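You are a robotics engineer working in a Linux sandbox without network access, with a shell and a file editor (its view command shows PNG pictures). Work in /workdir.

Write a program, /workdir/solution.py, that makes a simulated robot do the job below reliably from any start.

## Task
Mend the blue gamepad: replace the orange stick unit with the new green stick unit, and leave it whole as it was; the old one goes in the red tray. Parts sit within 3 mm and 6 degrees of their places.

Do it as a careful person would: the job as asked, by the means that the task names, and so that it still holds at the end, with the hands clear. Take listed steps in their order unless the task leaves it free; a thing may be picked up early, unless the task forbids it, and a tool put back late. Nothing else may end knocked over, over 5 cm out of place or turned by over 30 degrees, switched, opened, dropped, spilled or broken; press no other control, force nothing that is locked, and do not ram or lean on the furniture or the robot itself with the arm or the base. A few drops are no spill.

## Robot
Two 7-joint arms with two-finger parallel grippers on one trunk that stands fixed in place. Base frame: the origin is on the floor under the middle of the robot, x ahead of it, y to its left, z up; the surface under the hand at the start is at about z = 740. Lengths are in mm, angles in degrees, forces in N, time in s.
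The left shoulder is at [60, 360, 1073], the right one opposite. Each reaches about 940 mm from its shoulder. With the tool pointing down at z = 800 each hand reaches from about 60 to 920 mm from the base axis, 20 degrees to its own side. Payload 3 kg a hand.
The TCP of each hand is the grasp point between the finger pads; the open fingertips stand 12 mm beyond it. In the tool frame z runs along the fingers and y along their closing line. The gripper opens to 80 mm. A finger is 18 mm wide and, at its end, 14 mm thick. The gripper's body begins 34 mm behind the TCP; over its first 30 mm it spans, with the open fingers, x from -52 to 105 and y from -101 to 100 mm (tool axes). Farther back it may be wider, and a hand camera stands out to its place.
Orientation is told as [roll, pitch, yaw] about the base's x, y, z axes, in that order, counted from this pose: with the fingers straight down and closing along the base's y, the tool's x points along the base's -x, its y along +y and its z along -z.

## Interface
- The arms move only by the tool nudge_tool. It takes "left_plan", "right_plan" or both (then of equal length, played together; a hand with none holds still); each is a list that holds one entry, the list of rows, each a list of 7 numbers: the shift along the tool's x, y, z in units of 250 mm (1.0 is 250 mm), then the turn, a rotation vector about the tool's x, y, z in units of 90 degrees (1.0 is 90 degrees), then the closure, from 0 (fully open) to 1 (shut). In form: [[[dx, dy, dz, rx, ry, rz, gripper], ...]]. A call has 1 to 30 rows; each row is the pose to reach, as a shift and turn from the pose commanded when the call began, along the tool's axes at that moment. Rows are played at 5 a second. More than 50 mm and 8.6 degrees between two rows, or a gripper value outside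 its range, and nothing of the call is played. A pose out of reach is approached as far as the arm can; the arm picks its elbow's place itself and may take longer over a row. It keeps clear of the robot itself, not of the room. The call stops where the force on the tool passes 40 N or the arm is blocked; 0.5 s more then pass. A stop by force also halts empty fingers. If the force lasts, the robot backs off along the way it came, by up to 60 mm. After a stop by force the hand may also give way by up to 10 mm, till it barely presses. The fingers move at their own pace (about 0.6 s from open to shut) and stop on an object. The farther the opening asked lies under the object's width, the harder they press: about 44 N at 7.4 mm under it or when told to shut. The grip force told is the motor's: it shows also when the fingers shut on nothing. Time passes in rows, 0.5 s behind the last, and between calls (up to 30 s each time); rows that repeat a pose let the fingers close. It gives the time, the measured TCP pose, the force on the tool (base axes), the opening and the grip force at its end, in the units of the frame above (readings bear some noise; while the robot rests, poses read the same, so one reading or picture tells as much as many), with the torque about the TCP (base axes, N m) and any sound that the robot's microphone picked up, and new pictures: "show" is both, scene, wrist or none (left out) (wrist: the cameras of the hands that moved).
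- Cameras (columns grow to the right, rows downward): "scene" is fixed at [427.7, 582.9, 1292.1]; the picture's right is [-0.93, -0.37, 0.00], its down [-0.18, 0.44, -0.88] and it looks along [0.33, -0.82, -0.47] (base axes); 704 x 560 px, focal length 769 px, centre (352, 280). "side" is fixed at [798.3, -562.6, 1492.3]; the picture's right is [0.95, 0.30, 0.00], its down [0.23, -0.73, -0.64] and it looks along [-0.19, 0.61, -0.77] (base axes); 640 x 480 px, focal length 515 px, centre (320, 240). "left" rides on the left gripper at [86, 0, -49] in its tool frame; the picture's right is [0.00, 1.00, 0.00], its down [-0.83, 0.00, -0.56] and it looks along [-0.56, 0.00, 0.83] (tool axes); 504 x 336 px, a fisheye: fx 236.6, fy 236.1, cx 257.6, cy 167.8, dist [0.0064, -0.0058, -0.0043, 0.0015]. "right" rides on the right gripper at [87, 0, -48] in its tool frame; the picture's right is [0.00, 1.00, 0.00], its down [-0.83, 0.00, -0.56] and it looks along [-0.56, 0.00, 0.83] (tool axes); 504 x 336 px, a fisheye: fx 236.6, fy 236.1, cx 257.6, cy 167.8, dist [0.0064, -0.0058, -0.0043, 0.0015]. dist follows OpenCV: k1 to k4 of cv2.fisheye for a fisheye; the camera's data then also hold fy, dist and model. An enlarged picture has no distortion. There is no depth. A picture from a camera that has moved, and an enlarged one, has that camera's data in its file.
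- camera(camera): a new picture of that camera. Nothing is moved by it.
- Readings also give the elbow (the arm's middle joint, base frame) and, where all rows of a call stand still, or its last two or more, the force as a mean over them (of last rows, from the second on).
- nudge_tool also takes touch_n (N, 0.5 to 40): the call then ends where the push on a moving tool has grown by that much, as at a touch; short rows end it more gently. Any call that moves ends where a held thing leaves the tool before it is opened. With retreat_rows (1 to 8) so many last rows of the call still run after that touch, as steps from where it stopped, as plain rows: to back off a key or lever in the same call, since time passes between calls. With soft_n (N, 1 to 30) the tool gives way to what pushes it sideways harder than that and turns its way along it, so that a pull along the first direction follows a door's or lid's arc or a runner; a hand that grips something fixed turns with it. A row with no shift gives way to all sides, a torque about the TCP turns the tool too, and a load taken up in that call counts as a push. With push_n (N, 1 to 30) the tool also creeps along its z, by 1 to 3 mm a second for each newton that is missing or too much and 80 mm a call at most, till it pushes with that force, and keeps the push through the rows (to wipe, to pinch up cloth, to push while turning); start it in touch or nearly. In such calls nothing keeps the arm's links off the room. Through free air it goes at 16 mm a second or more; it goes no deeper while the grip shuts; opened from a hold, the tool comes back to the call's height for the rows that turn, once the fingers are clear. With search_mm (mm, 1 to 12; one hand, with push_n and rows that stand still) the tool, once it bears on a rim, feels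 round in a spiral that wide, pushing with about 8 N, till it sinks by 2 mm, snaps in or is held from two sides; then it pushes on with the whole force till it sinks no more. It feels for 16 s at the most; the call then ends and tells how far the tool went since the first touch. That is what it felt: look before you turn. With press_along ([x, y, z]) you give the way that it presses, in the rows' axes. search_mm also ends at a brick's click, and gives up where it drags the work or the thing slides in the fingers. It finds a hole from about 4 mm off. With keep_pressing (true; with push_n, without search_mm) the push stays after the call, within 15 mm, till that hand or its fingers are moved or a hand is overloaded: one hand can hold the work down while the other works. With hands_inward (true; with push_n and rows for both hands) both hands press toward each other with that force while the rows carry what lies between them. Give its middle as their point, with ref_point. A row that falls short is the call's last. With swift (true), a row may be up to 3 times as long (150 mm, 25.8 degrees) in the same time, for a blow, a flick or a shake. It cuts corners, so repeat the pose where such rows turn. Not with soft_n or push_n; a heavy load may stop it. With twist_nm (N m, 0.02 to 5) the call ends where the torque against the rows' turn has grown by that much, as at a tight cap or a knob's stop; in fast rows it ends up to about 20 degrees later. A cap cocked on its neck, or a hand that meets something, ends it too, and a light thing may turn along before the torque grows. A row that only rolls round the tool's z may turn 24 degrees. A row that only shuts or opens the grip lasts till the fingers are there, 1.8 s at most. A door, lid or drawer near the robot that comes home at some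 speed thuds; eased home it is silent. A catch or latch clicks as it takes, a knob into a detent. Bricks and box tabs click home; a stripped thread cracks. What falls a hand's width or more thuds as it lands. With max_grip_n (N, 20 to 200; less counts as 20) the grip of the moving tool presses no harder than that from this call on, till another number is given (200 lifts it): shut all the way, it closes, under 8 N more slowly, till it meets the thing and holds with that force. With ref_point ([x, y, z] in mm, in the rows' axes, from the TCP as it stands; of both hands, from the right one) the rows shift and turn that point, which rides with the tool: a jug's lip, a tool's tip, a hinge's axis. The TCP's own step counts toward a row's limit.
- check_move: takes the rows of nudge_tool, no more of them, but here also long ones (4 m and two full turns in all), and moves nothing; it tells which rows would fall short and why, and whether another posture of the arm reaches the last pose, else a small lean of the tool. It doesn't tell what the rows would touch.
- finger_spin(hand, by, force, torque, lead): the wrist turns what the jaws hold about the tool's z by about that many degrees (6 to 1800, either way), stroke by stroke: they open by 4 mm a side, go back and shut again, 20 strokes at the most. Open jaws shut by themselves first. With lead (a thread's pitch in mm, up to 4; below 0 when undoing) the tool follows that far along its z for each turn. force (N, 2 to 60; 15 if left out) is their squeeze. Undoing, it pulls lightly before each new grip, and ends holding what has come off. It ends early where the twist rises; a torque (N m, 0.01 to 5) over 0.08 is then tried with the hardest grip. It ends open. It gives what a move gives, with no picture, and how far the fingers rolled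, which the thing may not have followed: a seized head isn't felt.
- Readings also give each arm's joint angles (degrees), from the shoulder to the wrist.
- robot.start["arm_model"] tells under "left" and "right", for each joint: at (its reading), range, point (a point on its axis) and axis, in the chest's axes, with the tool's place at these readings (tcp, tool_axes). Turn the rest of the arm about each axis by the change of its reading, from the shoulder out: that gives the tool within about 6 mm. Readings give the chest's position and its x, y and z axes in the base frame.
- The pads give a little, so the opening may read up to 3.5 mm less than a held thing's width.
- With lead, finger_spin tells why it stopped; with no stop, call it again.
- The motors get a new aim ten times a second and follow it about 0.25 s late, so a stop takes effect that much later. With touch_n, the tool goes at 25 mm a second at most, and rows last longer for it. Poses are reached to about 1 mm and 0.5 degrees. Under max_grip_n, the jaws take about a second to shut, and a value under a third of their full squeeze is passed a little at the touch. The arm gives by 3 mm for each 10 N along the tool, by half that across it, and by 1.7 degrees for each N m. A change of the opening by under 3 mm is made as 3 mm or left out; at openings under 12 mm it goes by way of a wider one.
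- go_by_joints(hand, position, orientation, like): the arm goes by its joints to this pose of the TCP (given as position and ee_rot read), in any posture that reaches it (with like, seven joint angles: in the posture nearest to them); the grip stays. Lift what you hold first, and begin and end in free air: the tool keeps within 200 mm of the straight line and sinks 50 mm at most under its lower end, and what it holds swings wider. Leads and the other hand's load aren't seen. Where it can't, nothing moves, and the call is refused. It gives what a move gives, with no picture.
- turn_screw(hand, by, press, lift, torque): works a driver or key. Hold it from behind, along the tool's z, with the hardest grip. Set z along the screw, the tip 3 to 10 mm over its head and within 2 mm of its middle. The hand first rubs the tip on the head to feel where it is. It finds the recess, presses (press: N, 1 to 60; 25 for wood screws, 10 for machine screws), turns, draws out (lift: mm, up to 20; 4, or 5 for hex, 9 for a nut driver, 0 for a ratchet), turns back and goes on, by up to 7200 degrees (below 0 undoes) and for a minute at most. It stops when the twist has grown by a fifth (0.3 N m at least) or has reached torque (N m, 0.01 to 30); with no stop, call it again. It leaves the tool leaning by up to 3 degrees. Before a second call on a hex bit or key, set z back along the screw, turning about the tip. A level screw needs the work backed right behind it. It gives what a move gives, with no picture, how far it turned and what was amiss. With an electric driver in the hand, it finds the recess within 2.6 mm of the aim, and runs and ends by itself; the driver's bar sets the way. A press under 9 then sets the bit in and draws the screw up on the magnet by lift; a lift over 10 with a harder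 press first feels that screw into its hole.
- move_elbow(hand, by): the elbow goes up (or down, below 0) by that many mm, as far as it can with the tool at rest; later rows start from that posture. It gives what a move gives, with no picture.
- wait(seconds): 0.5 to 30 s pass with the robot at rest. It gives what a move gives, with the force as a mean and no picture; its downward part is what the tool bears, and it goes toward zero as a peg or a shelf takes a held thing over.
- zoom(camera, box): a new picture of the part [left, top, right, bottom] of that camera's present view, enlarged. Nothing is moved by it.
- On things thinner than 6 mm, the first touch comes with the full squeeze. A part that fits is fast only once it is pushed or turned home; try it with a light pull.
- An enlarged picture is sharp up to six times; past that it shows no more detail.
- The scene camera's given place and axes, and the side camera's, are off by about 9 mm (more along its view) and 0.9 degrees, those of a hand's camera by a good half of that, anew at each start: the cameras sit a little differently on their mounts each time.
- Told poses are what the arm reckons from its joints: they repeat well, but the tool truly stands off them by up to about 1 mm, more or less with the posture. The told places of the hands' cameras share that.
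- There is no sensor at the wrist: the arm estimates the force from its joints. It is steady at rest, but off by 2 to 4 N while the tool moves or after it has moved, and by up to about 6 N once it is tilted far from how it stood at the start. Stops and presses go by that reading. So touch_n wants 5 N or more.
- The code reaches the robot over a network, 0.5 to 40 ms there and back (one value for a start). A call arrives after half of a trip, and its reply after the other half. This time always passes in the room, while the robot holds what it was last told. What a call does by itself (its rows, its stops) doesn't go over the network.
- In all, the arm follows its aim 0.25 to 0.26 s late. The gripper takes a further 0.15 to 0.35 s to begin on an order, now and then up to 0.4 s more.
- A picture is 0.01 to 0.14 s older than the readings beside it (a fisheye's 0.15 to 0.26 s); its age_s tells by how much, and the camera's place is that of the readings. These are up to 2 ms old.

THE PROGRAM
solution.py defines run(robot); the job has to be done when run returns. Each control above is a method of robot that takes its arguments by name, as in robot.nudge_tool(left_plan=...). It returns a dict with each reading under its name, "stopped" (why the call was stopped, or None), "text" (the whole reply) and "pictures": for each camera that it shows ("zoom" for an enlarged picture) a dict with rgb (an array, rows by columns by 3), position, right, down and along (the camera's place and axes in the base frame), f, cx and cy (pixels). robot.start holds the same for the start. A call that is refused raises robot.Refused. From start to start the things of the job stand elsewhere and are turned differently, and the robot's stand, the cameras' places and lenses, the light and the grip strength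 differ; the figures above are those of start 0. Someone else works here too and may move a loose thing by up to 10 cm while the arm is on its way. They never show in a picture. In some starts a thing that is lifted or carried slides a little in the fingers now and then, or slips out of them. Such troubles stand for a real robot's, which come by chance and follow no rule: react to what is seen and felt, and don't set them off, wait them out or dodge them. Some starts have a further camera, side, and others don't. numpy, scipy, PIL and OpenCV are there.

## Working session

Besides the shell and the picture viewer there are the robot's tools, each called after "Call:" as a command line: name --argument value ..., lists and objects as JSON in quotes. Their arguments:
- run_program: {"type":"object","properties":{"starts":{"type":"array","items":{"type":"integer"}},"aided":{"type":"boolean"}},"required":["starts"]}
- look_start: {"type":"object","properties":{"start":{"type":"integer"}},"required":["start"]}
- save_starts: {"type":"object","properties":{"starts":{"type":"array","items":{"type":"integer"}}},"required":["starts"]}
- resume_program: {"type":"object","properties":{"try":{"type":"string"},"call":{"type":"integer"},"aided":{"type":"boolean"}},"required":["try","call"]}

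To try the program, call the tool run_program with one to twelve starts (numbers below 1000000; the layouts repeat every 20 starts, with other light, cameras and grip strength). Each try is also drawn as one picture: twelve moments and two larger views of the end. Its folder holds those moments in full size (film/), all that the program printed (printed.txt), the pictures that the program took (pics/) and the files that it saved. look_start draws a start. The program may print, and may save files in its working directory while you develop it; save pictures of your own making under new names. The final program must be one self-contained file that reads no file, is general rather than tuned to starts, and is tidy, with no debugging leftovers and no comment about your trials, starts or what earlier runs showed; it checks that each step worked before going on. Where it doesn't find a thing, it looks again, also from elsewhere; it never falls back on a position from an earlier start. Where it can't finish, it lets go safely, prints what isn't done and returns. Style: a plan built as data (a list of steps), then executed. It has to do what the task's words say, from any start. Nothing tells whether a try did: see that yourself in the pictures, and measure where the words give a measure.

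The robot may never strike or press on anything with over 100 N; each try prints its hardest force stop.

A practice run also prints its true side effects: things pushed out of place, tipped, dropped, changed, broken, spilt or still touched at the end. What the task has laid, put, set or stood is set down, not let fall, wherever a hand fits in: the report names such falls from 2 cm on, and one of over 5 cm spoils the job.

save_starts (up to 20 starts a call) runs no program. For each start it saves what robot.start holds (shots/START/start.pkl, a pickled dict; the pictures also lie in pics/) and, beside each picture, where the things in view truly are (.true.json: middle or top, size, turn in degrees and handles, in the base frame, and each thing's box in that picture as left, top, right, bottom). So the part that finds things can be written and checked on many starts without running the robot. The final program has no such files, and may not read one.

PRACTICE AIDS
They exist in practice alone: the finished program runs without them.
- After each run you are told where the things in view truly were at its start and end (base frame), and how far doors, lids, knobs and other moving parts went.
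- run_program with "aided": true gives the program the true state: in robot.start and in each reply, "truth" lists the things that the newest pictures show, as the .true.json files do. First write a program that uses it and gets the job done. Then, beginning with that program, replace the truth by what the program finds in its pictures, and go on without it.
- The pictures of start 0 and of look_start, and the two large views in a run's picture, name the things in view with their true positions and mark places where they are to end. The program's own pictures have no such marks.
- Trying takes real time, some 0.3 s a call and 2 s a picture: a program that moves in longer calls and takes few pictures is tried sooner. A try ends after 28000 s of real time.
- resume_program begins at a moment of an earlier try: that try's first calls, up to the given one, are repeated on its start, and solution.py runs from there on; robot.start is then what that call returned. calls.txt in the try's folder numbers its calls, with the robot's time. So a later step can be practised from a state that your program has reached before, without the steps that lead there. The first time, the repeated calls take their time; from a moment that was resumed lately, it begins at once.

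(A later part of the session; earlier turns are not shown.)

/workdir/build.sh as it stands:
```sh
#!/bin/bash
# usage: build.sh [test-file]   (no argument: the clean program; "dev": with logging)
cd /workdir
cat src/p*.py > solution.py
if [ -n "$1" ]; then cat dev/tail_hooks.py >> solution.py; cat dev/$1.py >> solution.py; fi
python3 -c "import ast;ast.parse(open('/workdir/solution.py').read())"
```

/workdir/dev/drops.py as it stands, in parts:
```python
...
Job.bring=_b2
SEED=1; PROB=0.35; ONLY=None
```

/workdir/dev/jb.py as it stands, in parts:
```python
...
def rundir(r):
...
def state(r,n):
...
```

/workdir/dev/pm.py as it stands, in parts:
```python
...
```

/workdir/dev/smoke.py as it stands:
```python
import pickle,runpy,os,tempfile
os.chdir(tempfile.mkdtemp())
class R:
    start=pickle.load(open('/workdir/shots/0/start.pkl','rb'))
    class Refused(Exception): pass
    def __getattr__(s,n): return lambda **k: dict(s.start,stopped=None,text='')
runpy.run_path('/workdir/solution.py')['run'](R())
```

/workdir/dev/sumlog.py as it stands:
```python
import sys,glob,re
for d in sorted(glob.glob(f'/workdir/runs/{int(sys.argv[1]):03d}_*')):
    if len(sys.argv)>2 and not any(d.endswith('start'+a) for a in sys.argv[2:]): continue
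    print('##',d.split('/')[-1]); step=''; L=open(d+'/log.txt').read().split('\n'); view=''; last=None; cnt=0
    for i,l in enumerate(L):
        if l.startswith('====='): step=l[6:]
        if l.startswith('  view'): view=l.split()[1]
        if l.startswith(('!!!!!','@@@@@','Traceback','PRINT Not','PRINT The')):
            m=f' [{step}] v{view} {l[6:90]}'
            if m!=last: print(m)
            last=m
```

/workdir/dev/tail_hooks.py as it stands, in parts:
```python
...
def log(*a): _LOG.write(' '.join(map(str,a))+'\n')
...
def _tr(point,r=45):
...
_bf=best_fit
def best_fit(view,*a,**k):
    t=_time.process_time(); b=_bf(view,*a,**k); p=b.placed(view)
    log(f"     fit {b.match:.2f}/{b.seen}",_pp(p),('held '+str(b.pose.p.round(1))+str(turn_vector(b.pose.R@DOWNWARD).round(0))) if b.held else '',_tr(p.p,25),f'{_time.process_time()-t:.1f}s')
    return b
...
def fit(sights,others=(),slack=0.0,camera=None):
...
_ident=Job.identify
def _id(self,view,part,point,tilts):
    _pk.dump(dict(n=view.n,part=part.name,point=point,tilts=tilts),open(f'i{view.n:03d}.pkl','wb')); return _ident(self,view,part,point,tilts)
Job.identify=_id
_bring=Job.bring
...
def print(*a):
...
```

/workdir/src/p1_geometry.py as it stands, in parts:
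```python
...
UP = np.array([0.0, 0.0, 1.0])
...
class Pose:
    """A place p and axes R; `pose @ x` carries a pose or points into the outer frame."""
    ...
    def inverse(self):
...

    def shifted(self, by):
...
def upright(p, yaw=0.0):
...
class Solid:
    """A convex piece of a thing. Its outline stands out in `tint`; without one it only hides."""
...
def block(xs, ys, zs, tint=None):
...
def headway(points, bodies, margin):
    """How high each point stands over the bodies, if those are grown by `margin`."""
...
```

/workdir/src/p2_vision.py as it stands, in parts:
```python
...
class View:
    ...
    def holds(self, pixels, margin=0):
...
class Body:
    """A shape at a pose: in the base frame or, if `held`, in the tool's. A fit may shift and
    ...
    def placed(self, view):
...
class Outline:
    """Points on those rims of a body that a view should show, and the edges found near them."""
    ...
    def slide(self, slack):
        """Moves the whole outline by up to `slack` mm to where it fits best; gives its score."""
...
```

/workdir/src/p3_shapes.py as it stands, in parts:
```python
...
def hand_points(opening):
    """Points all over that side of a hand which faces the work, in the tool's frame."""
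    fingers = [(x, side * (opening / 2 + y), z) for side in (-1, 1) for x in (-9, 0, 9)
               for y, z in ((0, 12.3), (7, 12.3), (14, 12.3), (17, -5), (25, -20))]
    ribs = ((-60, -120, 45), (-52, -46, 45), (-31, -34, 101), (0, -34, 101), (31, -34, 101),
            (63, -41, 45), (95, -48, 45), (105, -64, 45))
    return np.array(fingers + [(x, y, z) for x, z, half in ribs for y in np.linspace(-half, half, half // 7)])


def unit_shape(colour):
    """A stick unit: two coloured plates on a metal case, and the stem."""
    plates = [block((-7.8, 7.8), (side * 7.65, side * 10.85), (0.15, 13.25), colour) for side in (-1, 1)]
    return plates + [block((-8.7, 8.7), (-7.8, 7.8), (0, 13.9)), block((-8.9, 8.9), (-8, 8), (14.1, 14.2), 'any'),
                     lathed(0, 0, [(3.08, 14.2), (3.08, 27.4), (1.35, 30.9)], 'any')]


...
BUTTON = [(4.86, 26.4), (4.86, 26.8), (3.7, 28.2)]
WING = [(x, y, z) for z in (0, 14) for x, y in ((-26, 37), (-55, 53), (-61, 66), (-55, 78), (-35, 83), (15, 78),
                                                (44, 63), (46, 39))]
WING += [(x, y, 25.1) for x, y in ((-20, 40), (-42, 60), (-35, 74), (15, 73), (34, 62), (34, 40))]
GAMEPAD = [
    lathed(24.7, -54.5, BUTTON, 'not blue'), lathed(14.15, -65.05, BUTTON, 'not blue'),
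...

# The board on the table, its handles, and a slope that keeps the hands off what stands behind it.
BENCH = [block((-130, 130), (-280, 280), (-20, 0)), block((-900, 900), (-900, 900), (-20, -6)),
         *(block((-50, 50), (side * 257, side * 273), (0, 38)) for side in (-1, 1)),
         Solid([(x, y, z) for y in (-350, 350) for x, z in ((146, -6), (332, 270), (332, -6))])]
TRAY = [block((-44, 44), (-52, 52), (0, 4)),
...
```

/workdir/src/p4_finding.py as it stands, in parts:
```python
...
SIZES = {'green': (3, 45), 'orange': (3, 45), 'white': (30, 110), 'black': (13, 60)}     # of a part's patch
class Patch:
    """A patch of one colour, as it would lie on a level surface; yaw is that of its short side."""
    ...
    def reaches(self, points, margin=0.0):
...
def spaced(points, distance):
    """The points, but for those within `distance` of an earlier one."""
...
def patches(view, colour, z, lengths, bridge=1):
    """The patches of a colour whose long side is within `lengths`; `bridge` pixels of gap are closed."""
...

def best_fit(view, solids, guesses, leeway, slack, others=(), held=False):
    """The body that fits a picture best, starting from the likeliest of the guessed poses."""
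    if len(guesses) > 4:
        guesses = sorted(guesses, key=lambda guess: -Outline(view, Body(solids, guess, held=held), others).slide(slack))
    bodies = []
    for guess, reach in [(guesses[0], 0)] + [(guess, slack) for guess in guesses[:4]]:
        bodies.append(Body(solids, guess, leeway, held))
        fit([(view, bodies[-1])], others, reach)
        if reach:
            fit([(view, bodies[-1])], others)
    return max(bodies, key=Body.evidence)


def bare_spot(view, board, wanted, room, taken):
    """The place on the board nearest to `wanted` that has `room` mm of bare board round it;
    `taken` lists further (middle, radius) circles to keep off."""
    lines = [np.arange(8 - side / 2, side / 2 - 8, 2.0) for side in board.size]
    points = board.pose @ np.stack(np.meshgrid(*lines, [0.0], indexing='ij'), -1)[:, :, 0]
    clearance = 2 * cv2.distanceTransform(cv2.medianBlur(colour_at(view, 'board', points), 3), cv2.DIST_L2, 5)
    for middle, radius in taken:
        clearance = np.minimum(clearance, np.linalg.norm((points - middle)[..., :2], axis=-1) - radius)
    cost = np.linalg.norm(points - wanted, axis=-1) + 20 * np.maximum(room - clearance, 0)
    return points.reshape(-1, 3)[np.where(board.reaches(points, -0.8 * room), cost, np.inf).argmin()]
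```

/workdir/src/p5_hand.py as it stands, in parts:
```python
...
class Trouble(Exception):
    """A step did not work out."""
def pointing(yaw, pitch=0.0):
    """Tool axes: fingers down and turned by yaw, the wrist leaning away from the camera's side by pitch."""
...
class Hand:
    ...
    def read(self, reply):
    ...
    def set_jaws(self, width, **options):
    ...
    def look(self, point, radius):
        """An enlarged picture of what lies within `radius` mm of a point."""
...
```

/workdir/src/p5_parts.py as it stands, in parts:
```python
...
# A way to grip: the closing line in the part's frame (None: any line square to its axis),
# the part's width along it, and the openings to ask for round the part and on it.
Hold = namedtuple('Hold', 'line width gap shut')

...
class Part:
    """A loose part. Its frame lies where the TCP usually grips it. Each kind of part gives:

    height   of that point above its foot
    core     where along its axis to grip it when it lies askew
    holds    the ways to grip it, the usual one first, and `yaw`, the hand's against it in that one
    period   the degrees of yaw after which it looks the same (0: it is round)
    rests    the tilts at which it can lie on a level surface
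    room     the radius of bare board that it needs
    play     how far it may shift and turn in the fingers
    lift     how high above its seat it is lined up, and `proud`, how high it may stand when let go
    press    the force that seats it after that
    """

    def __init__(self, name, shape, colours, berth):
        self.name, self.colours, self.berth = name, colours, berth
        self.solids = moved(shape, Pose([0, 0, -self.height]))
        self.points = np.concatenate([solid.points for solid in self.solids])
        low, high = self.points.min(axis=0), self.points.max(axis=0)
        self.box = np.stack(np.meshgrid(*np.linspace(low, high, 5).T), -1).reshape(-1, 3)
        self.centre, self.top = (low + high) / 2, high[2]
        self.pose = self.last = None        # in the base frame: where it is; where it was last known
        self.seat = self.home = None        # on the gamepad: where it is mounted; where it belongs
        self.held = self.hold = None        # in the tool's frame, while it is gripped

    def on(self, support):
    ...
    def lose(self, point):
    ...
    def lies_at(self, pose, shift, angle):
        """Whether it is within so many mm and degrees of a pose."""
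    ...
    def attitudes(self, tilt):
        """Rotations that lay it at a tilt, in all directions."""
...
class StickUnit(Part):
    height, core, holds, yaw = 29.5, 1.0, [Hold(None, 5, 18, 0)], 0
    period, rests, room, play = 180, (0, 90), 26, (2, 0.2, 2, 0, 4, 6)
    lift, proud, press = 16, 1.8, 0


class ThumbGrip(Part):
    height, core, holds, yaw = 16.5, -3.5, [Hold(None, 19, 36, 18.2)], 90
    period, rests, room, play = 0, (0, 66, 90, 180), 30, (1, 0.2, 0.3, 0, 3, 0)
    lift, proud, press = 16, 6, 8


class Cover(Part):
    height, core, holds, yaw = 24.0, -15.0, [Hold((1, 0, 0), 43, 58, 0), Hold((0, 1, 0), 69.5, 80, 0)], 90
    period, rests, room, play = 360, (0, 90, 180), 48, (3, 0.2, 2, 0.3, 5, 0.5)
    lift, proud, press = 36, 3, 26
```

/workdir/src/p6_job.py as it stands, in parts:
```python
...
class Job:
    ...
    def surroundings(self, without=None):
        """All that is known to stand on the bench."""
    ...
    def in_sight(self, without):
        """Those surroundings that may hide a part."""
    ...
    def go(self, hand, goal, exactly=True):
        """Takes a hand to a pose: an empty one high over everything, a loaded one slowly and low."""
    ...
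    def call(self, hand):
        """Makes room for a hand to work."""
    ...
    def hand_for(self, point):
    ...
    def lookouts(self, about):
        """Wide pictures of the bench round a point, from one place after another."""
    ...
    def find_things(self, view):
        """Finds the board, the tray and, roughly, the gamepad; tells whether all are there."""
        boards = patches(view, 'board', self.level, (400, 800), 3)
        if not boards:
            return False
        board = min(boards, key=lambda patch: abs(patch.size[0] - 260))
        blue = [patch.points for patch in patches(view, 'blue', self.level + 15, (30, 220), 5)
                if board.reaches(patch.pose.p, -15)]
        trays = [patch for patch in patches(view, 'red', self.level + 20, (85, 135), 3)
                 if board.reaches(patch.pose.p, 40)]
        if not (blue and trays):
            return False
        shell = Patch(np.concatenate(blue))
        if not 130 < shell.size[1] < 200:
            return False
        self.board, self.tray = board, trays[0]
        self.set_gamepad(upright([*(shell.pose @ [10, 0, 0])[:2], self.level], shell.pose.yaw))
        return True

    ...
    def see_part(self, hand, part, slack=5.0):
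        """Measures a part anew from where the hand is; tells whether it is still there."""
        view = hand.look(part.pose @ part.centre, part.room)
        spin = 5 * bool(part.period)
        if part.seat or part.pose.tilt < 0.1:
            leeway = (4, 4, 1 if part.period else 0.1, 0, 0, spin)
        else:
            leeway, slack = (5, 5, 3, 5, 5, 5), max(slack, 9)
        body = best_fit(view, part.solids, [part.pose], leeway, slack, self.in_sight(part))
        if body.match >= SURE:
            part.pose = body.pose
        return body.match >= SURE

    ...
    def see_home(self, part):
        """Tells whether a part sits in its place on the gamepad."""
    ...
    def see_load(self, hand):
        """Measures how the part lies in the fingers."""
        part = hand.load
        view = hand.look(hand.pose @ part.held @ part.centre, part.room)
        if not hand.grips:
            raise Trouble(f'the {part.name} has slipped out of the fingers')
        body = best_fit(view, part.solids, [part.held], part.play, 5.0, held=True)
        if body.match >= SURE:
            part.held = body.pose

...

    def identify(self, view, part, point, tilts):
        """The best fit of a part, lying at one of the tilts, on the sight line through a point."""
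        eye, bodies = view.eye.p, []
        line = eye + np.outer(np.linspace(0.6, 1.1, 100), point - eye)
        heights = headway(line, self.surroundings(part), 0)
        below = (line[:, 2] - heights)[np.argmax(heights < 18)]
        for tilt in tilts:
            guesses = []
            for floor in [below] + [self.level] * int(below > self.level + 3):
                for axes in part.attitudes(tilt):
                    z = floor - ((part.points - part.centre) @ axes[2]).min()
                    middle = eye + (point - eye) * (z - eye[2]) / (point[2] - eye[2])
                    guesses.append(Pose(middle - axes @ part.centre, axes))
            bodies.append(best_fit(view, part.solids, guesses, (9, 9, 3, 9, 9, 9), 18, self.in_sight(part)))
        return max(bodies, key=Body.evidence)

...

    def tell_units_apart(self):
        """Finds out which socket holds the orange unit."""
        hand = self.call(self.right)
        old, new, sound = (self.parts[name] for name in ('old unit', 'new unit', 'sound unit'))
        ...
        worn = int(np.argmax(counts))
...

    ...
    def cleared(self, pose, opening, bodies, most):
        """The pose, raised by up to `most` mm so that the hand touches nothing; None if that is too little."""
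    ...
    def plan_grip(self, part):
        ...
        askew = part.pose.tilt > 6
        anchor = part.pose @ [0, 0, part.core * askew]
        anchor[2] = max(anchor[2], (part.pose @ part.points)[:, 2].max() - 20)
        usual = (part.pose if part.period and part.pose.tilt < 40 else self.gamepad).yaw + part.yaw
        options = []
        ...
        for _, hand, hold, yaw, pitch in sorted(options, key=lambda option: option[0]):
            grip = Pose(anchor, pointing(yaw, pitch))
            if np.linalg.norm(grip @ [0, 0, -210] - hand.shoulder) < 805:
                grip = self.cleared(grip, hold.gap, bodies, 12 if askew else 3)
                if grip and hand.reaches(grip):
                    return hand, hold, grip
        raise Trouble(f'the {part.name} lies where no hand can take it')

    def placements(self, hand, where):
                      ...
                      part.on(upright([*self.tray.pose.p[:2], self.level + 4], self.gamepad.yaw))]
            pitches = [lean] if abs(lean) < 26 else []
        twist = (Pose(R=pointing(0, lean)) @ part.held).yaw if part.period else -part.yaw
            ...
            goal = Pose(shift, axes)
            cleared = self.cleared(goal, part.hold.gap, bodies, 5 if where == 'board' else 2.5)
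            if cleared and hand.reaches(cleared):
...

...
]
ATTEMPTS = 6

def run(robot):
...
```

```bash
cd /workdir; python3 - <<'E'
p='src/p6_job.py'; s=open(p).read()
old=s[s.index("    def identify("):s.index("    def tell_units_apart(")]
new='''    def identify(self, views, part, point, tilts):
        """The best fit of a part, lying at one of the tilts, on the first view's sight line through a point."""
        eye, bodies = views[0].eye.p, []
        line = eye + np.outer(np.linspace(0.6, 1.3, 100), point - eye)
        heights = headway(line, self.surroundings(part), 0)
        below = (line[:, 2] - heights)[np.argmax(heights < 15)]
        for tilt in tilts:
            guesses = []
            for floor in [below] + [self.level] * int(below > self.level + 3):
                for axes in part.attitudes(tilt):
                    z = floor - ((part.points - part.centre) @ axes[2]).min()
                    middle = eye + (point - eye) * (z - eye[2]) / (point[2] - eye[2]) if len(views) == 1 else [*point[:2], z]
                    guesses.append(Pose(middle - axes @ part.centre, axes))
            bodies.append(best_fit(views, part.solids, guesses, (9, 9, 3, 9, 9, 9), 18, self.in_sight(part)))
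        return max(bodies, key=Body.evidence)

    def is_taken(self, point):
        return any(np.linalg.norm(point - part.pose @ part.centre) < 9 for part in self.parts.values() if part.pose)

    def candidates(self, hand, view, part, about):
        """Enlarges whatever has a part's colour in a wide picture; gives where it may lie, the likeliest first."""
        points = [patch.pose.p for colour in part.colours
                  for patch in patches(view, colour, self.level + 10, SIZES[colour], 5)
                  if self.board.reaches(patch.pose.p, 120) and (self.board.pose.inverse() @ patch.pose.p)[0] < 160]
        found = []
        for point in spaced(sorted(points, key=lambda point: np.linalg.norm(point - about)), 14)[:10]:
            body = self.identify([hand.look(point, part.room + 18)], part, point, part.rests)
            if body.match > 0.5 and not self.is_taken(body.pose @ part.centre):
                found.append(body)
                if body.match > 0.88:
                    break
        return [body.pose @ part.centre for body in sorted(found, key=Body.evidence, reverse=True)]

    def examine(self, part, point):
        """Looks at a point from close by and from two sides; gives the part's pose if it lies there."""
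        hand, views = self.call(self.hand_for(point)), []
        for yaw in (-45, 45):
            pose = Pose(point + (part.radius + 16) * UP, pointing(self.gamepad.yaw + yaw, -15))
            self.go(hand, self.cleared(pose, 80, self.surroundings(), np.inf).shifted(6 * UP), exactly=False)
            hand.set_jaws(80)
            views.append(hand.look(point, part.room + 10))
        body = self.identify(views, part, point, part.rests)
        if body.match < 0.85:
            body = max(body, self.identify(views, part, point, (20, 42, 66, 114, 138, 160)), key=Body.evidence)
        return body.pose if body.match > 0.68 and not self.is_taken(body.pose @ part.centre) else None

    def search(self, part):
        """Looks over the bench for a part whose place is not known."""
        about = self.gamepad @ [20, 50, 60] if part.last is None else np.r_[part.last[:2], self.level]
        if part.home and np.linalg.norm((about - self.gamepad @ part.home.p)[:2]) < 10 and self.see_home(part):
            return
        for hand, view in self.lookouts(about):
            for point in self.candidates(hand, view, part, about)[:2]:
                part.pose = self.examine(part, point)
                if part.pose:
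                    standing = part.on(upright([*part.pose.p[:2], self.level], part.pose.yaw))
                    if part.lies_at(standing, 2, 5):
                        part.pose = standing
                    return
        raise Trouble(f'the {part.name} is nowhere to be seen')

'''
s=s.replace(old,new)
s=s.replace("""            leeway, slack = (5, 5, 3, 5, 5, 5), max(slack, 9)
        body = best_fit(view, part.solids""","""            leeway = (3, 3, 0.2, 1, 1, 3)
        body = best_fit([view], part.solids""")
s=s.replace("body = best_fit(view, part.solids, [part.held]","body = best_fit([view], part.solids, [part.held]")
s=s.replace("""        anchor = part.pose @ [0, 0, part.core * askew]
        anchor[2] = max(anchor[2], (part.pose @ part.points)[:, 2].max() - 20)
""","")
s=s.replace("""            grip = Pose(anchor, pointing(yaw, pitch))
            if np.linalg.norm(grip @ [0, 0, -210] - hand.shoulder) < 805:
                grip = self.cleared(grip, hold.gap, bodies, 12 if askew else 3)
                if grip and hand.reaches(grip):
                    return hand, hold, grip
""","""            grip = Pose(part.pose @ [0, 0, hold.core * (askew or hold is not part.holds[0])], pointing(yaw, pitch))
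            grip.p[2] = max(grip.p[2], (part.pose @ part.points)[:, 2].max() - 20)
            if np.linalg.norm(grip @ [0, 0, -210] - hand.shoulder) < 805:
                grip = self.cleared(grip, hold.gap, bodies, 13 if askew else 3)
                if grip and hand.reaches(grip):
                    return hand, hold, grip
        part.lose(part.pose.p)
""")
s=s.replace("""            pitches = [lean] if abs(lean) < 26 else []""","""            pitches = [lean] if abs(lean) < 26 and part.hold is part.holds[0] else []""")
s=s.replace("bodies, 5 if where == 'board' else 2.5)","bodies, 6 if where == 'board' else 2.5)")
s=s.replace("ATTEMPTS = 6","ATTEMPTS = 8")
open(p,'w').write(s)

p='src/p4_finding.py'; s=open(p).read()
old=s[s.index("def best_fit("):s.index("def bare_spot(")]
new='''def best_fit(views, solids, guesses, leeway, slack, others=(), held=False):
    """The body that fits some pictures best, starting from the likeliest of the guessed poses."""
    if len(guesses) > 3:
        guesses = sorted(guesses, key=lambda guess: -sum(
            Outline(view, Body(solids, guess, held=held), others).slide(slack) for view in views))
    bodies = []
    for guess, reach in [(guesses[0], 0)] + [(guess, slack) for guess in guesses[:3]]:
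        bodies.append(Body(solids, guess, leeway, held))
        sights = [(view, bodies[-1]) for view in views]
        fit(sights, others, reach)
        if reach:
            fit(sights, others)
    return max(bodies, key=Body.evidence)


'''
s=s.replace(old,new); open(p,'w').write(s)

p='src/p5_parts.py'; s=open(p).read()
s=s.replace("""# the part's width along it, and the openings to ask for round the part and on it.
Hold = namedtuple('Hold', 'line width gap shut')""","""# the part's width along it, the openings to ask for round the part and on it, and the point
# on its axis to aim at when it lies askew.
Hold = namedtuple('Hold', 'line width gap shut core')""")
s=s.replace("    core     where along its axis to grip it when it lies askew\n","")
s=s.replace("height, core, holds, yaw = 29.5, 1.0, [Hold(None, 5, 18, 0)], 0","holds = [Hold(None, 5, 18, 0, 1), Hold((0, 1, 0), 21, 33, 0, -17), Hold((1, 0, 0), 17, 29, 0, -17)]\n    height, yaw = 29.5, 0")
s=s.replace("height, core, holds, yaw = 16.5, -3.5, [Hold(None, 19, 36, 18.2)], 90","holds = [Hold(None, 19, 36, 18.2, -3.5)]\n    height, yaw = 16.5, 90")
s=s.replace("height, core, holds, yaw = 24.0, -15.0, [Hold((1, 0, 0), 43, 58, 0), Hold((0, 1, 0), 69.5, 80, 0)], 90","holds = [Hold((1, 0, 0), 43, 58, 0, -11), Hold((0, 1, 0), 69.5, 80, 0, -11)]\n    height, yaw = 24.0, 90")
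s=s.replace("self.centre, self.top = (low + high) / 2, high[2]","self.centre, self.top, self.radius = (low + high) / 2, high[2], np.linalg.norm(high - low) / 2")
open(p,'w').write(s)

p='src/p3_shapes.py'; s=open(p).read()
old=s[s.index("    ribs = ((-60"):s.index("def unit_shape")]
new='''    ribs = ((-60, -130, 50), (-52, -46, 50), (-31, -34, 101), (31, -34, 101), (63, -41, 45), (95, -48, 45),
            (105, -64, 45))
    ribs = np.concatenate([np.linspace(*pair, int(np.linalg.norm(np.subtract(*pair)[:2]) / 8) + 2)
                           for pair in zip(ribs, ribs[1:])] + [[(-31, z, 101) for z in range(-100, -34, 8)]])
    return np.array(fingers + [(x, y, z) for x, z, half in ribs for y in np.linspace(-half, half, int(half / 3))])


'''
s=s.replace(old,new)
old=s[s.index("WING = [(x"):s.index("GAMEPAD = [")]
new='''WING = [(x, y, z) for z in (0, 25.1) for x, y in ((-22, 37), (-55, 53), (-61, 66), (-55, 78), (-35, 83), (15, 78),
                                                  (44, 63), (46, 39))]
'''
s=s.replace(old,new)
s=s.replace("# The board on the table, its handles, and a slope","# The board on the table, its handles and pegs, and a slope")
s=s.replace("""         Solid([(x, y, z) for y in (-350, 350)""","""         *(block((-41, -29), (y - 6, y + 6), (0, 7.5)) for y in (-165, -225)),
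         Solid([(x, y, z) for y in (-350, 350)""")
open(p,'w').write(s)

p='dev/tail_hooks.py'; s=open(p).read()
s=s.replace("""def best_fit(view,*a,**k):
    t=_time.process_time(); b=_bf(view,*a,**k); p=b.placed(view)
""","""def best_fit(views,*a,**k):
    t=_time.process_time(); b=_bf(views,*a,**k); p=b.placed(views[0])
    if _sys._getframe(1).f_code.co_name=='identify': return b
""")
s=s.replace("""def _id(self,view,part,point,tilts):
    _pk.dump(dict(n=view.n,part=part.name,point=point,tilts=tilts),open(f'i{view.n:03d}.pkl','wb')); return _ident(self,view,part,point,tilts)
""","""def _id(self,views,part,point,tilts):
    _pk.dump(dict(n=[v.n for v in views],part=part.name,point=point,tilts=tilts),open(f'i{views[0].n:03d}.pkl','wb'))
    t=_time.process_time(); b=_ident(self,views,part,point,tilts); c=b.pose@part.centre
    log(f"     ident {b.match:.2f}/{b.seen}",c.round(1),f'y{b.pose.yaw:.0f} t{b.pose.tilt:.0f}',_tr(c,25),f'{_time.process_time()-t:.1f}s'); return b
""")
open(p,'w').write(s)
E
./build.sh drops; python3 dev/smoke.py | cut -c1-80; python3 - <<'E'
import sys; sys.path.insert(0,'/workdir/dev')
from jb import *
j,h,v=state('027_start0',26)
print(len(hand_points(30)), j.board.pose.p-j.gamepad.p, j.board.size)
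t=time.time(); print(j.cleared(Pose([611.1,-199.1,761.7],pointing(80,52)),36,j.surroundings(j.parts['right thumb grip']),99).p, time.time()-t)
for r in ('027_start1','027_start3','027_start7','026_start9','026_start22','026_start10'):
    j,h,v=state(r,20); print(j.board.pose.p-j.gamepad.p, round(j.board.pose.yaw,1), j.board.size, j.tray.pose.p-j.gamepad.p)
E
```

```text
Not done: bring new unit board; bring right thumb grip board; bring left thumb g
1232 [19.93 -2.11 -0.6 ] [261.35 590.66]
[ 611.1  -199.1   781.47] 0.02447819709777832
[19.79 -3.83 -0.6 ] -0.0 [259.25 575.91] [  77.72 -188.98   19.4 ]
[20.12  1.   -0.18] -0.1 [261.04 588.77] [  75.75 -193.18   19.82]
[20.26 -5.15 -0.07] -0.1 [259.77 581.48] [  77.84 -191.94   19.93]
[19.22  6.17 -0.35] 0.0 [263.66 585.28] [  75.02 -195.31   19.65]
[20.81 10.69 -0.35] -0.2 [260.23 582.32] [  76.75 -195.45   19.65]
[21.45  6.24 -0.32] -0.1 [263.46 587.71] [  77.05 -193.39   19.68]
```

```bash
cd /workdir; cat > /tmp/b.py <<'E'
import sys; sys.path.insert(0,'/workdir/dev')
from jb import *
ims=[]
for r in [d.split('/')[-1] for d in sorted(glob.glob('/workdir/runs/02[5-7]_*'))]:
    j,h,_=state(r,14); _,_,v=state(r,1)
    v.camera.pose=j.right.camera.pose if _ is None else state(r,8)[1].camera.pose
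    j8=state(r,8)[0]
    b=Body([block((-130,130),(-280,280),(-6,0),'warm')],j8.board.pose,(10,10,0,0,0,2))
    fit([(v,b)],slack=14); o=fit([(v,b)])
    t=[x for x in v.d['truth'] if 'board' in x['name']]
    print(r,(j8.board.pose.p-j8.gamepad.p).round(1),(b.pose.p-j8.gamepad.p).round(1),round(b.pose.yaw,2),round(b.match,2),b.seen)
E
python3 /tmp/b.py
```

```text
025_start22 [20.6 10.1 -0.2] [21.5  0.2 -0.2] -0.1 0.9 240
025_start29 [17.3  3.8  0.2] [21.6  0.4  0.2] -0.26 0.72 240
026_start10 [20.9  6.3  0.1] [21.1  0.4  0.1] 0.08 0.91 240
026_start22 [20.5 10.6 -0.1] [21.7  0.3 -0.1] -0.14 0.9 240
026_start9 [19.   6.2  0.1] [22.   0.   0.1] -0.07 0.92 238
027_start0 [19.9 -1.6 -0.2] [20.9  0.2 -0.2] -0.02 0.93 240
027_start1 [20.  -4.3 -0.1] [20.6 -0.  -0.1] 0.06 0.83 240
027_start3 [20.1  0.8 -0.1] [21.1  0.2 -0.1] -0.1 0.93 240
027_start7 [20.3 -5.1 -0.1] [20.8 -0.3 -0.1] 0.01 0.92 240
```

```bash
cd /workdir; python3 - <<'E'
p='src/p6_job.py'; s=open(p).read()
s=s.replace("""        self.board, self.tray = board, trays[0]
""","""        plate = Body(BENCH[:1], board.pose, (10, 10, 0, 0, 0, 2))
        for slack in (14, 0):
            fit([(view, plate)], slack=slack)
        self.board, self.tray = Patch(plate.pose @ BENCH[0].points), trays[0]
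""")
open(p,'w').write(s)
p='src/p3_shapes.py'; s=open(p).read()
s=s.replace("BENCH = [block((-130, 130), (-280, 280), (-20, 0)), block","BENCH = [block((-130, 130), (-280, 280), (0, -6), 'warm'), block")
s=s.replace("block((-41, -29), (y - 6, y + 6), (0, 7.5))","block((-39, -31), (y - 4, y + 4), (0, 7.5))")
open(p,'w').write(s)
E
sed -i 's/^SEED=1; PROB=0.35/SEED=2; PROB=0.4/' dev/drops.py; ./build.sh drops; python3 dev/smoke.py | cut -c1-80; python3 - <<'E'
import sys; sys.path.insert(0,'/workdir/dev')
from jb import *
j,h,v=state('027_start0',1); j.level=746; v.camera.pose=state('027_start0',8)[1].camera.pose
print(j.find_things(v), j.board.pose.p, j.board.pose.yaw, j.board.size)
E
```

```text
Not done: bring new unit board; bring right thumb grip board; bring left thumb g
True [700.1  -50.26 746.  ] -0.029228210449218743 [260. 560.]
```

Call:
run_program --starts '[0,3,12,15]' --aided true

```text
start 0: the program ran to its end; ended at 951 s after 625 calls; force stops 0; side effects: none; picture: runs/029_start0/film.png
truly, at the start (base frame, mm): green stick unit middle [787.0, 112.0, 763.0], turned 38.0 degrees; black thumb grip middle [676.0, -32.0, 787.0], turned -90.0 degrees; black thumb grip middle [676.0, -67.0, 787.0], turned -90.0 degrees; stick cover middle [679.0, -50.0, 771.0], turned -90.0 degrees; mend tray top [760.0, -245.0, 750.0], turned -90.0 degrees; red tray middle [760.0, -245.0, 757.0], turned -90.0 degrees; blue gamepad middle [672.0, -50.0, 760.0], turned -90.0 degrees; brown work board middle [700.0, -50.0, 762.0], turned -90.0 degrees; blue jack plug middle [788.0, -476.0, 746.0], turned -90.0 degrees; yellow jack plug middle [816.0, -494.0, 746.0], turned -90.0 degrees; blue gamepad leaflet middle [947.0, -74.0,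 873.0], turned -90.0 degrees; blue patch lead middle [653.0, -578.0, 742.0]; yellow patch lead middle [678.0, -578.0, 742.0]; white patch lead middle [704.0, -578.0, 742.0]; white jack plug middle [844.0, -512.0, 746.0], turned -90.0 degrees; red patch lead middle [731.0, -578.0, 742.0]
truly, at the end (base frame, mm): green stick unit middle [676.0, -33.0, 772.0], turned 90.0 degrees; black thumb grip middle [676.0, -33.0, 787.0], turned -85.0 degrees; black thumb grip middle [675.0, -68.0, 787.0], turned -91.0 degrees; stick cover middle [679.0, -51.0, 771.0], turned -90.0 degrees; orange stick unit middle [758.0, -243.0, 765.0], turned -89.0 degrees; mend tray top [760.0, -245.0, 750.0], turned -90.0 degrees; yellow cloth middle [649.0, 501.0, 763.0], its own corners [[648.0, 508.0, 741.0], [619.0, 407.0, 741.0], [632.0, 477.0, 800.0], [670.0, 619.0, 741.0]], 22% lying open; blue patch lead middle [653.0, -578.0, 742.0]; yellow patch lead middle [678.0, -578.0, 742.0]; white patch lead middle [704.0, -578.0, 742.0]; red patch lead middle [731.0, -578.0, 742.0]; blue jack plug middle [788.0, -476.0, 746.0], turned -90.0 degrees; green patch lead middle [758.0, -578.0, 742.0]; red tray middle [760.0, -245.0, 757.0], turned -90.0 degrees; yellow jack plug middle [816.0, -494.0, 746.0], turned -90.0 degrees
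The gamepad is mended.

start 3: the program ran to its end; ended at 1001 s after 550 calls; force stops 0; side effects: none; picture: runs/029_start3/film.png
truly, at the start (base frame, mm): green stick unit middle [804.0, 178.0, 763.0], turned 61.0 degrees; black thumb grip middle [676.0, 18.0, 787.0], turned -90.0 degrees; black thumb grip middle [676.0, -17.0, 787.0], turned -90.0 degrees; stick cover middle [679.0, 0.0, 771.0], turned -90.0 degrees; mend tray top [760.0, -195.0, 750.0], turned -90.0 degrees; blue gamepad middle [672.0, 0.0, 760.0], turned -90.0 degrees; brown work board middle [700.0, 0.0, 762.0], turned -90.0 degrees; red tray middle [760.0, -195.0, 757.0], turned -90.0 degrees; blue patch lead middle [654.0, -528.0, 742.0]; blue jack plug middle [788.0, -426.0, 746.0], turned -90.0 degrees
truly, at the end (base frame, mm): green stick unit middle [674.0, 17.0, 772.0], turned 90.0 degrees; black thumb grip middle [674.0, 18.0, 787.0], turned -93.0 degrees; black thumb grip middle [674.0, -17.0, 787.0], turned -90.0 degrees; stick cover middle [678.0, 0.0, 771.0], turned -90.0 degrees; orange stick unit middle [756.0, -194.0, 765.0], turned -89.0 degrees; mend tray top [760.0, -195.0, 750.0], turned -90.0 degrees; yellow cloth middle [649.0, 552.0, 763.0], its own corners [[647.0, 558.0, 741.0], [619.0, 457.0, 741.0], [631.0, 527.0, 800.0], [670.0, 670.0, 741.0]], 22% lying open; blue patch lead middle [654.0, -528.0, 742.0]; yellow patch lead middle [679.0, -528.0, 742.0]; white patch lead middle [704.0, -528.0, 742.0]; red patch lead middle [731.0, -528.0, 742.0]; green patch lead middle [758.0, -528.0, 742.0]; blue jack plug middle [788.0, -426.0, 746.0], turned -90.0 degrees; yellow jack plug middle [816.0, -444.0, 746.0], turned -90.0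 degrees; red tray middle [760.0, -195.0, 757.0], turned -90.0 degrees; white jack plug middle [844.0, -462.0, 746.0], turned -90.0 degrees
The gamepad is mended.

start 12: the program ran to its end; ended at 2389 s after 1198 calls; force stops 2, the hardest at 40 N; side effects: none; picture: runs/029_start12/film.png
truly, at the start (base frame, mm): green stick unit middle [722.0, -137.0, 761.0], turned -173.0 degrees; black thumb grip middle [626.0, -82.0, 787.0], turned -90.0 degrees; black thumb grip middle [626.0, -117.0, 787.0], turned -90.0 degrees; stick cover middle [629.0, -100.0, 771.0], turned -90.0 degrees; mend tray top [710.0, -295.0, 750.0], turned -90.0 degrees; blue gamepad middle [622.0, -100.0, 760.0], turned -90.0 degrees; brown work board middle [650.0, -100.0, 762.0], turned -90.0 degrees; blue gamepad leaflet middle [904.0, -75.0, 873.0], turned -92.0 degrees; red tray middle [710.0, -295.0, 757.0], turned -90.0 degrees; yellow cloth middle [599.0, 452.0, 763.0], its own corners [[597.0, 458.0, 741.0], [569.0, 357.0, 741.0], [582.0, 427.0, 800.0], [620.0, 570.0, 741.0]], 22% lying open
truly, at the end (base frame, mm): green stick unit middle [624.0, -80.0, 772.0], turned -91.0 degrees; black thumb grip middle [624.0, -80.0, 787.0], turned -93.0 degrees; black thumb grip middle [626.0, -119.0, 785.0], turned -62.0 degrees; stick cover middle [627.0, -98.0, 771.0], turned -91.0 degrees; orange stick unit middle [709.0, -292.0, 765.0], turned 176.0 degrees; mend tray top [710.0, -295.0, 750.0], turned -90.0 degrees; yellow cloth middle [599.0, 452.0, 763.0], its own corners [[597.0, 458.0, 741.0], [569.0, 357.0, 741.0], [582.0, 427.0, 800.0], [620.0, 570.0, 741.0]], 22% lying open; blue patch lead middle [604.0, -628.0, 742.0]; yellow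 patch lead middle [629.0, -628.0, 742.0]; red tray middle [710.0, -295.0, 757.0], turned -90.0 degrees; white patch lead middle [654.0, -628.0, 742.0]; blue jack plug middle [738.0, -526.0, 746.0], turned -90.0 degrees; red patch lead middle [681.0, -628.0, 742.0]; green patch lead middle [708.0, -628.0, 742.0]; yellow jack plug middle [766.0, -544.0, 746.0], turned -90.0 degrees; white jack plug middle [795.0, -562.0, 746.0], turned -90.0 degrees
Not done: bring right thumb grip home; check left thumb grip home; check old unit tray; clear_hands

start 15: the program ran to its end; ended at 5442 s after 1094 calls; force stops 0; side effects: none; picture: runs/029_start15/film.png
truly, at the start (base frame, mm): green stick unit middle [793.0, 99.0, 758.0], turned -50.0 degrees; black thumb grip middle [626.0, 18.0, 787.0], turned -90.0 degrees; black thumb grip middle [626.0, -17.0, 787.0], turned -90.0 degrees; stick cover middle [629.0, 0.0, 771.0], turned -90.0 degrees; mend tray top [710.0, -195.0, 750.0], turned -90.0 degrees; blue gamepad middle [622.0, 0.0, 760.0], turned -90.0 degrees; brown work board middle [650.0, 0.0, 762.0], turned -90.0 degrees; yellow cloth middle [599.0, 552.0, 763.0], its own corners [[597.0, 558.0, 741.0], [569.0, 457.0, 741.0], [581.0, 527.0, 800.0], [620.0, 670.0, 741.0]], 22% lying open; red tray middle [710.0, -195.0, 757.0], turned -90.0 degrees; blue gamepad leaflet middle [920.0, 64.0, 873.0], turned -89.0 degrees; blue jack plug middle [738.0, -426.0, 746.0], turned -90.0 degrees; blue patch lead middle [604.0, -528.0, 742.0]; yellow patch lead middle [629.0, -528.0, 742.0]
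truly, at the end (base frame, mm): green stick unit middle [626.0, 18.0, 772.0], turned -90.0 degrees; green stick unit middle [626.0, -18.0, 772.0], turned -90.0 degrees; black thumb grip middle [635.0, -121.0, 754.0], turned -90.0 degrees; black thumb grip middle [565.0, -216.0, 754.0], turned -89.0 degrees; stick cover middle [530.0, -42.0, 755.0], turned -99.0 degrees; orange stick unit middle [709.0, -193.0, 765.0], turned -89.0 degrees; mend tray top [710.0, -195.0, 750.0], turned -90.0 degrees; yellow cloth middle [599.0, 552.0, 763.0], its own corners [[597.0, 558.0, 741.0], [569.0, 457.0, 741.0], [581.0, 527.0, 800.0], [620.0, 670.0, 741.0]], 22% lying open; blue patch lead middle [604.0, -528.0, 742.0]; yellow patch lead middle [629.0, -528.0, 742.0]; white patch lead middle [654.0, -528.0, 742.0]; red patch lead middle [681.0, -528.0, 742.0]; green patch lead middle [708.0, -528.0, 742.0]; blue jack plug middle [738.0, -426.0, 746.0], turned -90.0 degrees; yellow jack plug middle [766.0, -444.0, 746.0], turned -90.0 degrees; white jack plug middle [794.0, -462.0, 746.0], turned -90.0 degrees
Not done: bring cover home; bring left thumb grip home; bring right thumb grip home; check left thumb grip home; check old unit tray; clear_hands
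```

```bash
cd /workdir; python3 dev/sumlog.py 29 | grep -v "did not get where\|not come up" | sed 's/thumb grip/th/g' | cut -c1-110
```

```text
## 029_start0
 [new unit board] v17 drop new unit at [787. 112. 791.] open 0.0
 [right th board] v27 drop right th at [ 632. -206.  792.] open 18.2
 [cover board] v41 drop cover at [660. -88. 827.] open 0.0
 [old unit tray] v52 drop old unit at [676. -33. 794.] open 3.8
 [new unit home] v56 drop new unit at [594. -50. 781.] open 4.4
 [cover home] v63 drop cover at [679. -35. 828.] open 0.0
 [left th home] v88 drop left th at [676. -19. 828.] open 18.2
 [right th home] v106 drop right th at [ 624. -229.  786.] open 18.6
 [old unit tray] v118 The gamepad is mended.
## 029_start12
 [new unit board] v13 drop new unit at [ 721. -135.  783.] open 4.3
 [right th board] v17 drop right th at [ 619. -135.  825.] open 18.6
 [left th board] v26 drop left th at [625. -81. 800.] open 20.2
 [left th board] v27 the left th did not go down into its place
 [old unit tray] v37 drop old unit at [ 648. -137.  822.] open 0.0
 [old unit tray] v69 the old unit is nowhere to be seen
 [new unit home] v96 drop new unit at [635. -84. 824.] open 0.0
 [left th home] v116 drop left th at [ 630. -163.  806.] open 18.1
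 [left th home] v131 the left th lies where no hand can take it
 [right th home] v146 drop right th at [ 626. -116.  813.] open 18.6
 [right th home] v187 the right th lies where no hand can take it
 [right th home] v223 the right th is not seen in its place
 [right th home] v238 the right th lies where no hand can take it
 [right th home] v254 the right th is no longer where it was
 [right th home] v276 the right th is not seen in its place
 [right th home] v291 the fingers did not shut on the right th
 [right th home] v344 the right th lies where no hand can take it
 [right th home] v344 Not done: bring right th home; check left th home; check old unit tr
## 029_start15
 [new unit board] v17 drop new unit at [798.  98. 785.] open 0.0
 [new unit board] v25 the new unit did not go down into its place
 [right th board] v28 drop right th at [626. -17. 807.] open 18.5
 [left th board] v34 drop left th at [626.  17. 799.] open 18.9
 [old unit tray] v43 drop old unit at [625.  18. 793.] open 4.1
 [new unit home] v48 drop new unit at [582.   6. 803.] open 0.0
 [cover home] v60 drop cover at [601. -14. 824.] open 0.0
 [cover home] v77 the fingers met something on the way to the cover
 [cover home] v82 the cover lies where no hand can take it
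 [cover home] v136 the cover is nowhere to be seen
 [cover home] v188 the cover is nowhere to be seen
 [cover home] v243 the cover is nowhere to be seen
 [cover home] v297 the cover is nowhere to be seen
 [cover home] v351 the cover lies where no hand can take it
 [cover home] v351 Not done: bring cover home; bring left th home; bring right th home;
## 029_start3
 [new unit board] v18 drop new unit at [595.  -1. 789.] open 0.0
 [right th board] v27 drop right th at [676. -18. 807.] open 18.4
 [left th board] v33 drop left th at [676.  17. 802.] open 19.0
 [left th board] v34 the left th did not go down into its place
 [old unit tray] v44 drop old unit at [ 741. -155.  807.] open 0.0
 [cover home] v61 drop cover at [ 610. -129.  783.] open 0.0
 [left th home] v92 the left th is no longer where it was
 [left th home] v104 drop left th at [ 692. -101.  770.] open 19.0
 [right th home] v109 drop right th at [ 615. -215.  768.] open 18.9
 [old unit tray] v115 The gamepad is mended.
```

```bash
cd /workdir; for d in runs/027_* runs/029_*; do echo $d $(grep -o "[0-9.]*s$" $d/log.txt | tr -d s | awk '{s+=$1; if($1>m)m=$1} END{print "cpu",s,"max",m,"n",NR}') $(stat -c %y $d/v001.pkl | cut -c12-19) $(stat -c %y $d/log.txt | cut -c12-19); done; sed -n '/view 82 /,/view 100 /p' runs/029_start15/log.txt | grep -v "^#\|PRINT" | cut -c1-130; uptime; nproc
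```

```text
runs/027_start0 cpu 16.9 max 2.3 n 38 13:01:41 13:06:08
runs/027_start1 cpu 47 max 6.0 n 98 13:01:40 13:16:06
runs/027_start3 cpu 16.6 max 2.3 n 42 13:01:41 13:06:18
runs/027_start7 cpu 126.6 max 5.5 n 83 13:01:41 13:14:38
runs/029_start0 cpu 426.3 max 133.5 n 80 13:25:57 13:57:04
runs/029_start12 cpu 1349 max 52.3 n 294 13:25:59 14:38:18
runs/029_start15 cpu 11224.1 max 177.8 n 292 13:25:57 18:15:33
runs/029_start3 cpu 1028.2 max 174.5 n 81 13:25:58 14:10:24
  view 82 right examine:cover<search
     ident 0.68/204 [652.8  20.9 752.2] y176 t5  21.4s
     ident 0.39/448 [667.1  21.8 795.4] y177 t14  116.1s
!!!!! the cover lies where no hand can take it
===== cover home
  view 83 right lookouts<search
  view 84 right candidates:cover<search
     ident 0.33/240 [673.2   0.5 780.6] y-31 t174  19.5s
  view 85 right candidates:cover<search
     ident 0.34/260 [602.3  80.4 799.3] y-94 t109  20.5s
  view 86 right candidates:cover<search
     ident 0.30/330 [571.4 -61.5 755. ] y-8 t14  21.0s
  view 87 right candidates:cover<search
     ident 0.45/240 [724.  167.2 754.5] y-62 t179  13.1s
  view 88 right candidates:cover<search
     ident 0.71/140 [ 713.2 -189.4  754.3] y93 t174 orange[709,-193,765]y-89t0 18.6s
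  view 89 right examine:cover<search
  view 90 right examine:cover<search
     ident 0.52/242 [ 714.9 -194.5  751.4] y-23 t176 orange[709,-193,765]y-89t0 32.8s
     ident 0.44/303 [ 727.3 -183.2  795.8] y34 t37  132.9s
  view 91 right lookouts<search
  view 92 right candidates:cover<search
     ident 0.33/239 [672.9   0.9 781.5] y79 t170  21.6s
  view 93 right candidates:cover<search
     ident 0.28/306 [626.8  79.9 797. ] y-100 t105  18.4s
  view 94 right candidates:cover<search
     ident 0.21/310 [580.6  85.6 797.3] y-94 t105  13.5s
  view 95 right candidates:cover<search
     ident 0.27/240 [616.7 -84.8 807.6] y11 t87  20.2s
  view 96 right candidates:cover<search
     ident 0.45/240 [723.1 166.7 756.5] y-40 t179  11.6s
  view 97 right candidates:cover<search
     ident 0.63/166 [ 713.5 -192.   755.8] y69 t175 orange[709,-193,765]y-89t0 16.0s
  view 98 right examine:cover<search
  view 99 right examine:cover<search
     ident 0.51/239 [ 714.6 -195.9  751.1] y-162 t179 orange[709,-193,765]y-89t0 35.1s
     ident 0.45/237 [ 713.7 -198.9  750.8] y92 t171 orange[709,-193,765]y-89t0 124.7s
  view 100 right lookouts<search
 18:22:05 up  8:58,  0 users,  load average: 0.28, 0.37, 0.63
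2
```

```bash
cd /workdir; cat > dev/idt.py <<'E'
import sys; sys.path.insert(0,'/workdir/dev')
from jb import *
def load(r,n):
    a=pickle.load(open(f'{rundir(r)}/i{n:03d}.pkl','rb')); st=[state(r,k) for k in a['n']]; j=st[-1][0]
    return j,[s[2] for s in st],j.parts[a['part']],a['point']
def truth(v,part,c,r=30):
    key={'cover':'stick cover','old unit':'orange stick','new unit':'green stick','sound unit':'green stick'}.get(part.name,'thumb')
    ts=[t for t in v.d['truth'] if key in t['name'] and np.linalg.norm(np.array(t['centre'])-c)<r]
    return min(ts,key=lambda t:np.linalg.norm(np.array(t['centre'])-c)) if ts else None
if __name__=='__main__':
    import cProfile,pstats
    j,vs,part,pt=load('029_start15',89)
    cProfile.run('b=j.identify(vs,part,pt,part.rests)','/tmp/prof'); pstats.Stats('/tmp/prof').sort_stats('tottime').print_stats(8)
E
timeout 200 python3 dev/idt.py | tail -16 | cut -c1-150; python3 dev/jb.py 4 320 029_start15= r61 r68 r69 r76 r77 r78 r81 r83; sed -n '/drop cover at .601/,/view 82 /p' runs/029_start15/log.txt | grep -v "PRINT" | awk '!/^#/ || /touch_n|max_grip|push/' | grep -v "candidates\|lookouts" | cut -c1-140
```

```text
         1222637 function calls (1219059 primitive calls) in 41.096 seconds

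   Ordered by: internal time
   List reduced from 234 to 8 due to restriction <8>

   ncalls  tottime  percall  cumtime  percall filename:lineno(function)
     3742   20.485    0.005   20.485    0.005 {built-in method scipy.ndimage._nd_image.geometric_transform}
      714    5.708    0.008   30.460    0.043 /workdir/src/p2_vision.py:155(steps)
    64017    2.673    0.000    2.673    0.000 {built-in method numpy.asarray}
    34844    2.614    0.000    4.612    0.000 /workdir/src/p1_geometry.py:79(entry)
    86912    2.126    0.000    2.126    0.000 {method 'reduce' of 'numpy.ufunc' objects}
      546    1.490    0.003   32.606    0.060 /workdir/src/p2_vision.py:165(slide)
      696    1.076    0.002    6.051    0.009 /workdir/src/p2_vision.py:142(hidden)
2259/1483    0.488    0.000   24.652    0.017 /workdir/src/p2_vision.py:83(fall)


@@@@@ drop cover at [601. -14. 824.] open 0.0
!!!!! the right hand did not get where it was sent
===== cover home
     ident 0.37/203 [631.  -81.8 807.7] y15 t86  15.2s
     ident 0.35/397 [638.2  10.4 778.6] y180 t15 green[627,18,772]y-90t0 18.1s
     ident 0.73/126 [ 710.2 -193.3  754.5] y16 t177 orange[709,-193,765]y-89t0 19.3s
     ident 0.44/240 [720.1 166.5 756.7] y-63 t175  12.7s
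  view 66 right examine:cover<search
  view 67 right examine:cover<search
     ident 0.62/239 [ 714.2 -196.8  750.5] y-108 t177 orange[709,-193,765]y-89t0 34.4s
     ident 0.54/429 [ 725.5 -191.5  796. ] y82 t144  149.3s
     ident 0.76/140 [ 694.8 -181.   772.4] y48 t170 orange[709,-193,765]y-89t0 16.1s
     ident 0.45/240 [721.  166.7 757.2] y-64 t178  13.2s
  view 71 right examine:cover<search
  view 72 right examine:cover<search
     ident 0.45/256 [ 708.1 -190.9  756.2] y136 t179 orange[709,-193,765]y-89t0 27.3s
     ident 0.39/289 [ 701.9 -174.1  816.8] y139 t40  136.2s
     ident 1.00/133 [530.  -41.  752.5] y88 t177 stick[530,-42,755]y-99t180 9.2s
  view 75 right examine:cover<search
  view 76 right examine:cover<search
     ident 0.93/480 [530.5 -40.8 754.7] y89 t180 stick[530,-42,755]y-99t180 18.0s
  view 77 right see_part:cover<line_up
     fit 0.78/240 [531.  -40.3 740.3] y-156.3 t179.2  stick[530,-42,755]y-99t180 0.2s
#391 t693 r 4 [531.  -40.4 761.7] y90p-32 err [-0.2  0.6  4.6] 0.3 F [ 0 -1  2] o 58.1 g 0.1 touch_n=8 ['stopped in row 5 (right hand): touc
!!!!! the fingers met something on the way to the cover
===== cover home
     ident 0.73/63 [651.6 -16.2 754.8] y-159 t175  14.8s
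     ident 0.82/55 [652.1  21.8 754.7] y12 t174  15.9s
  view 81 right examine:cover<search
  view 82 right examine:cover<search
```

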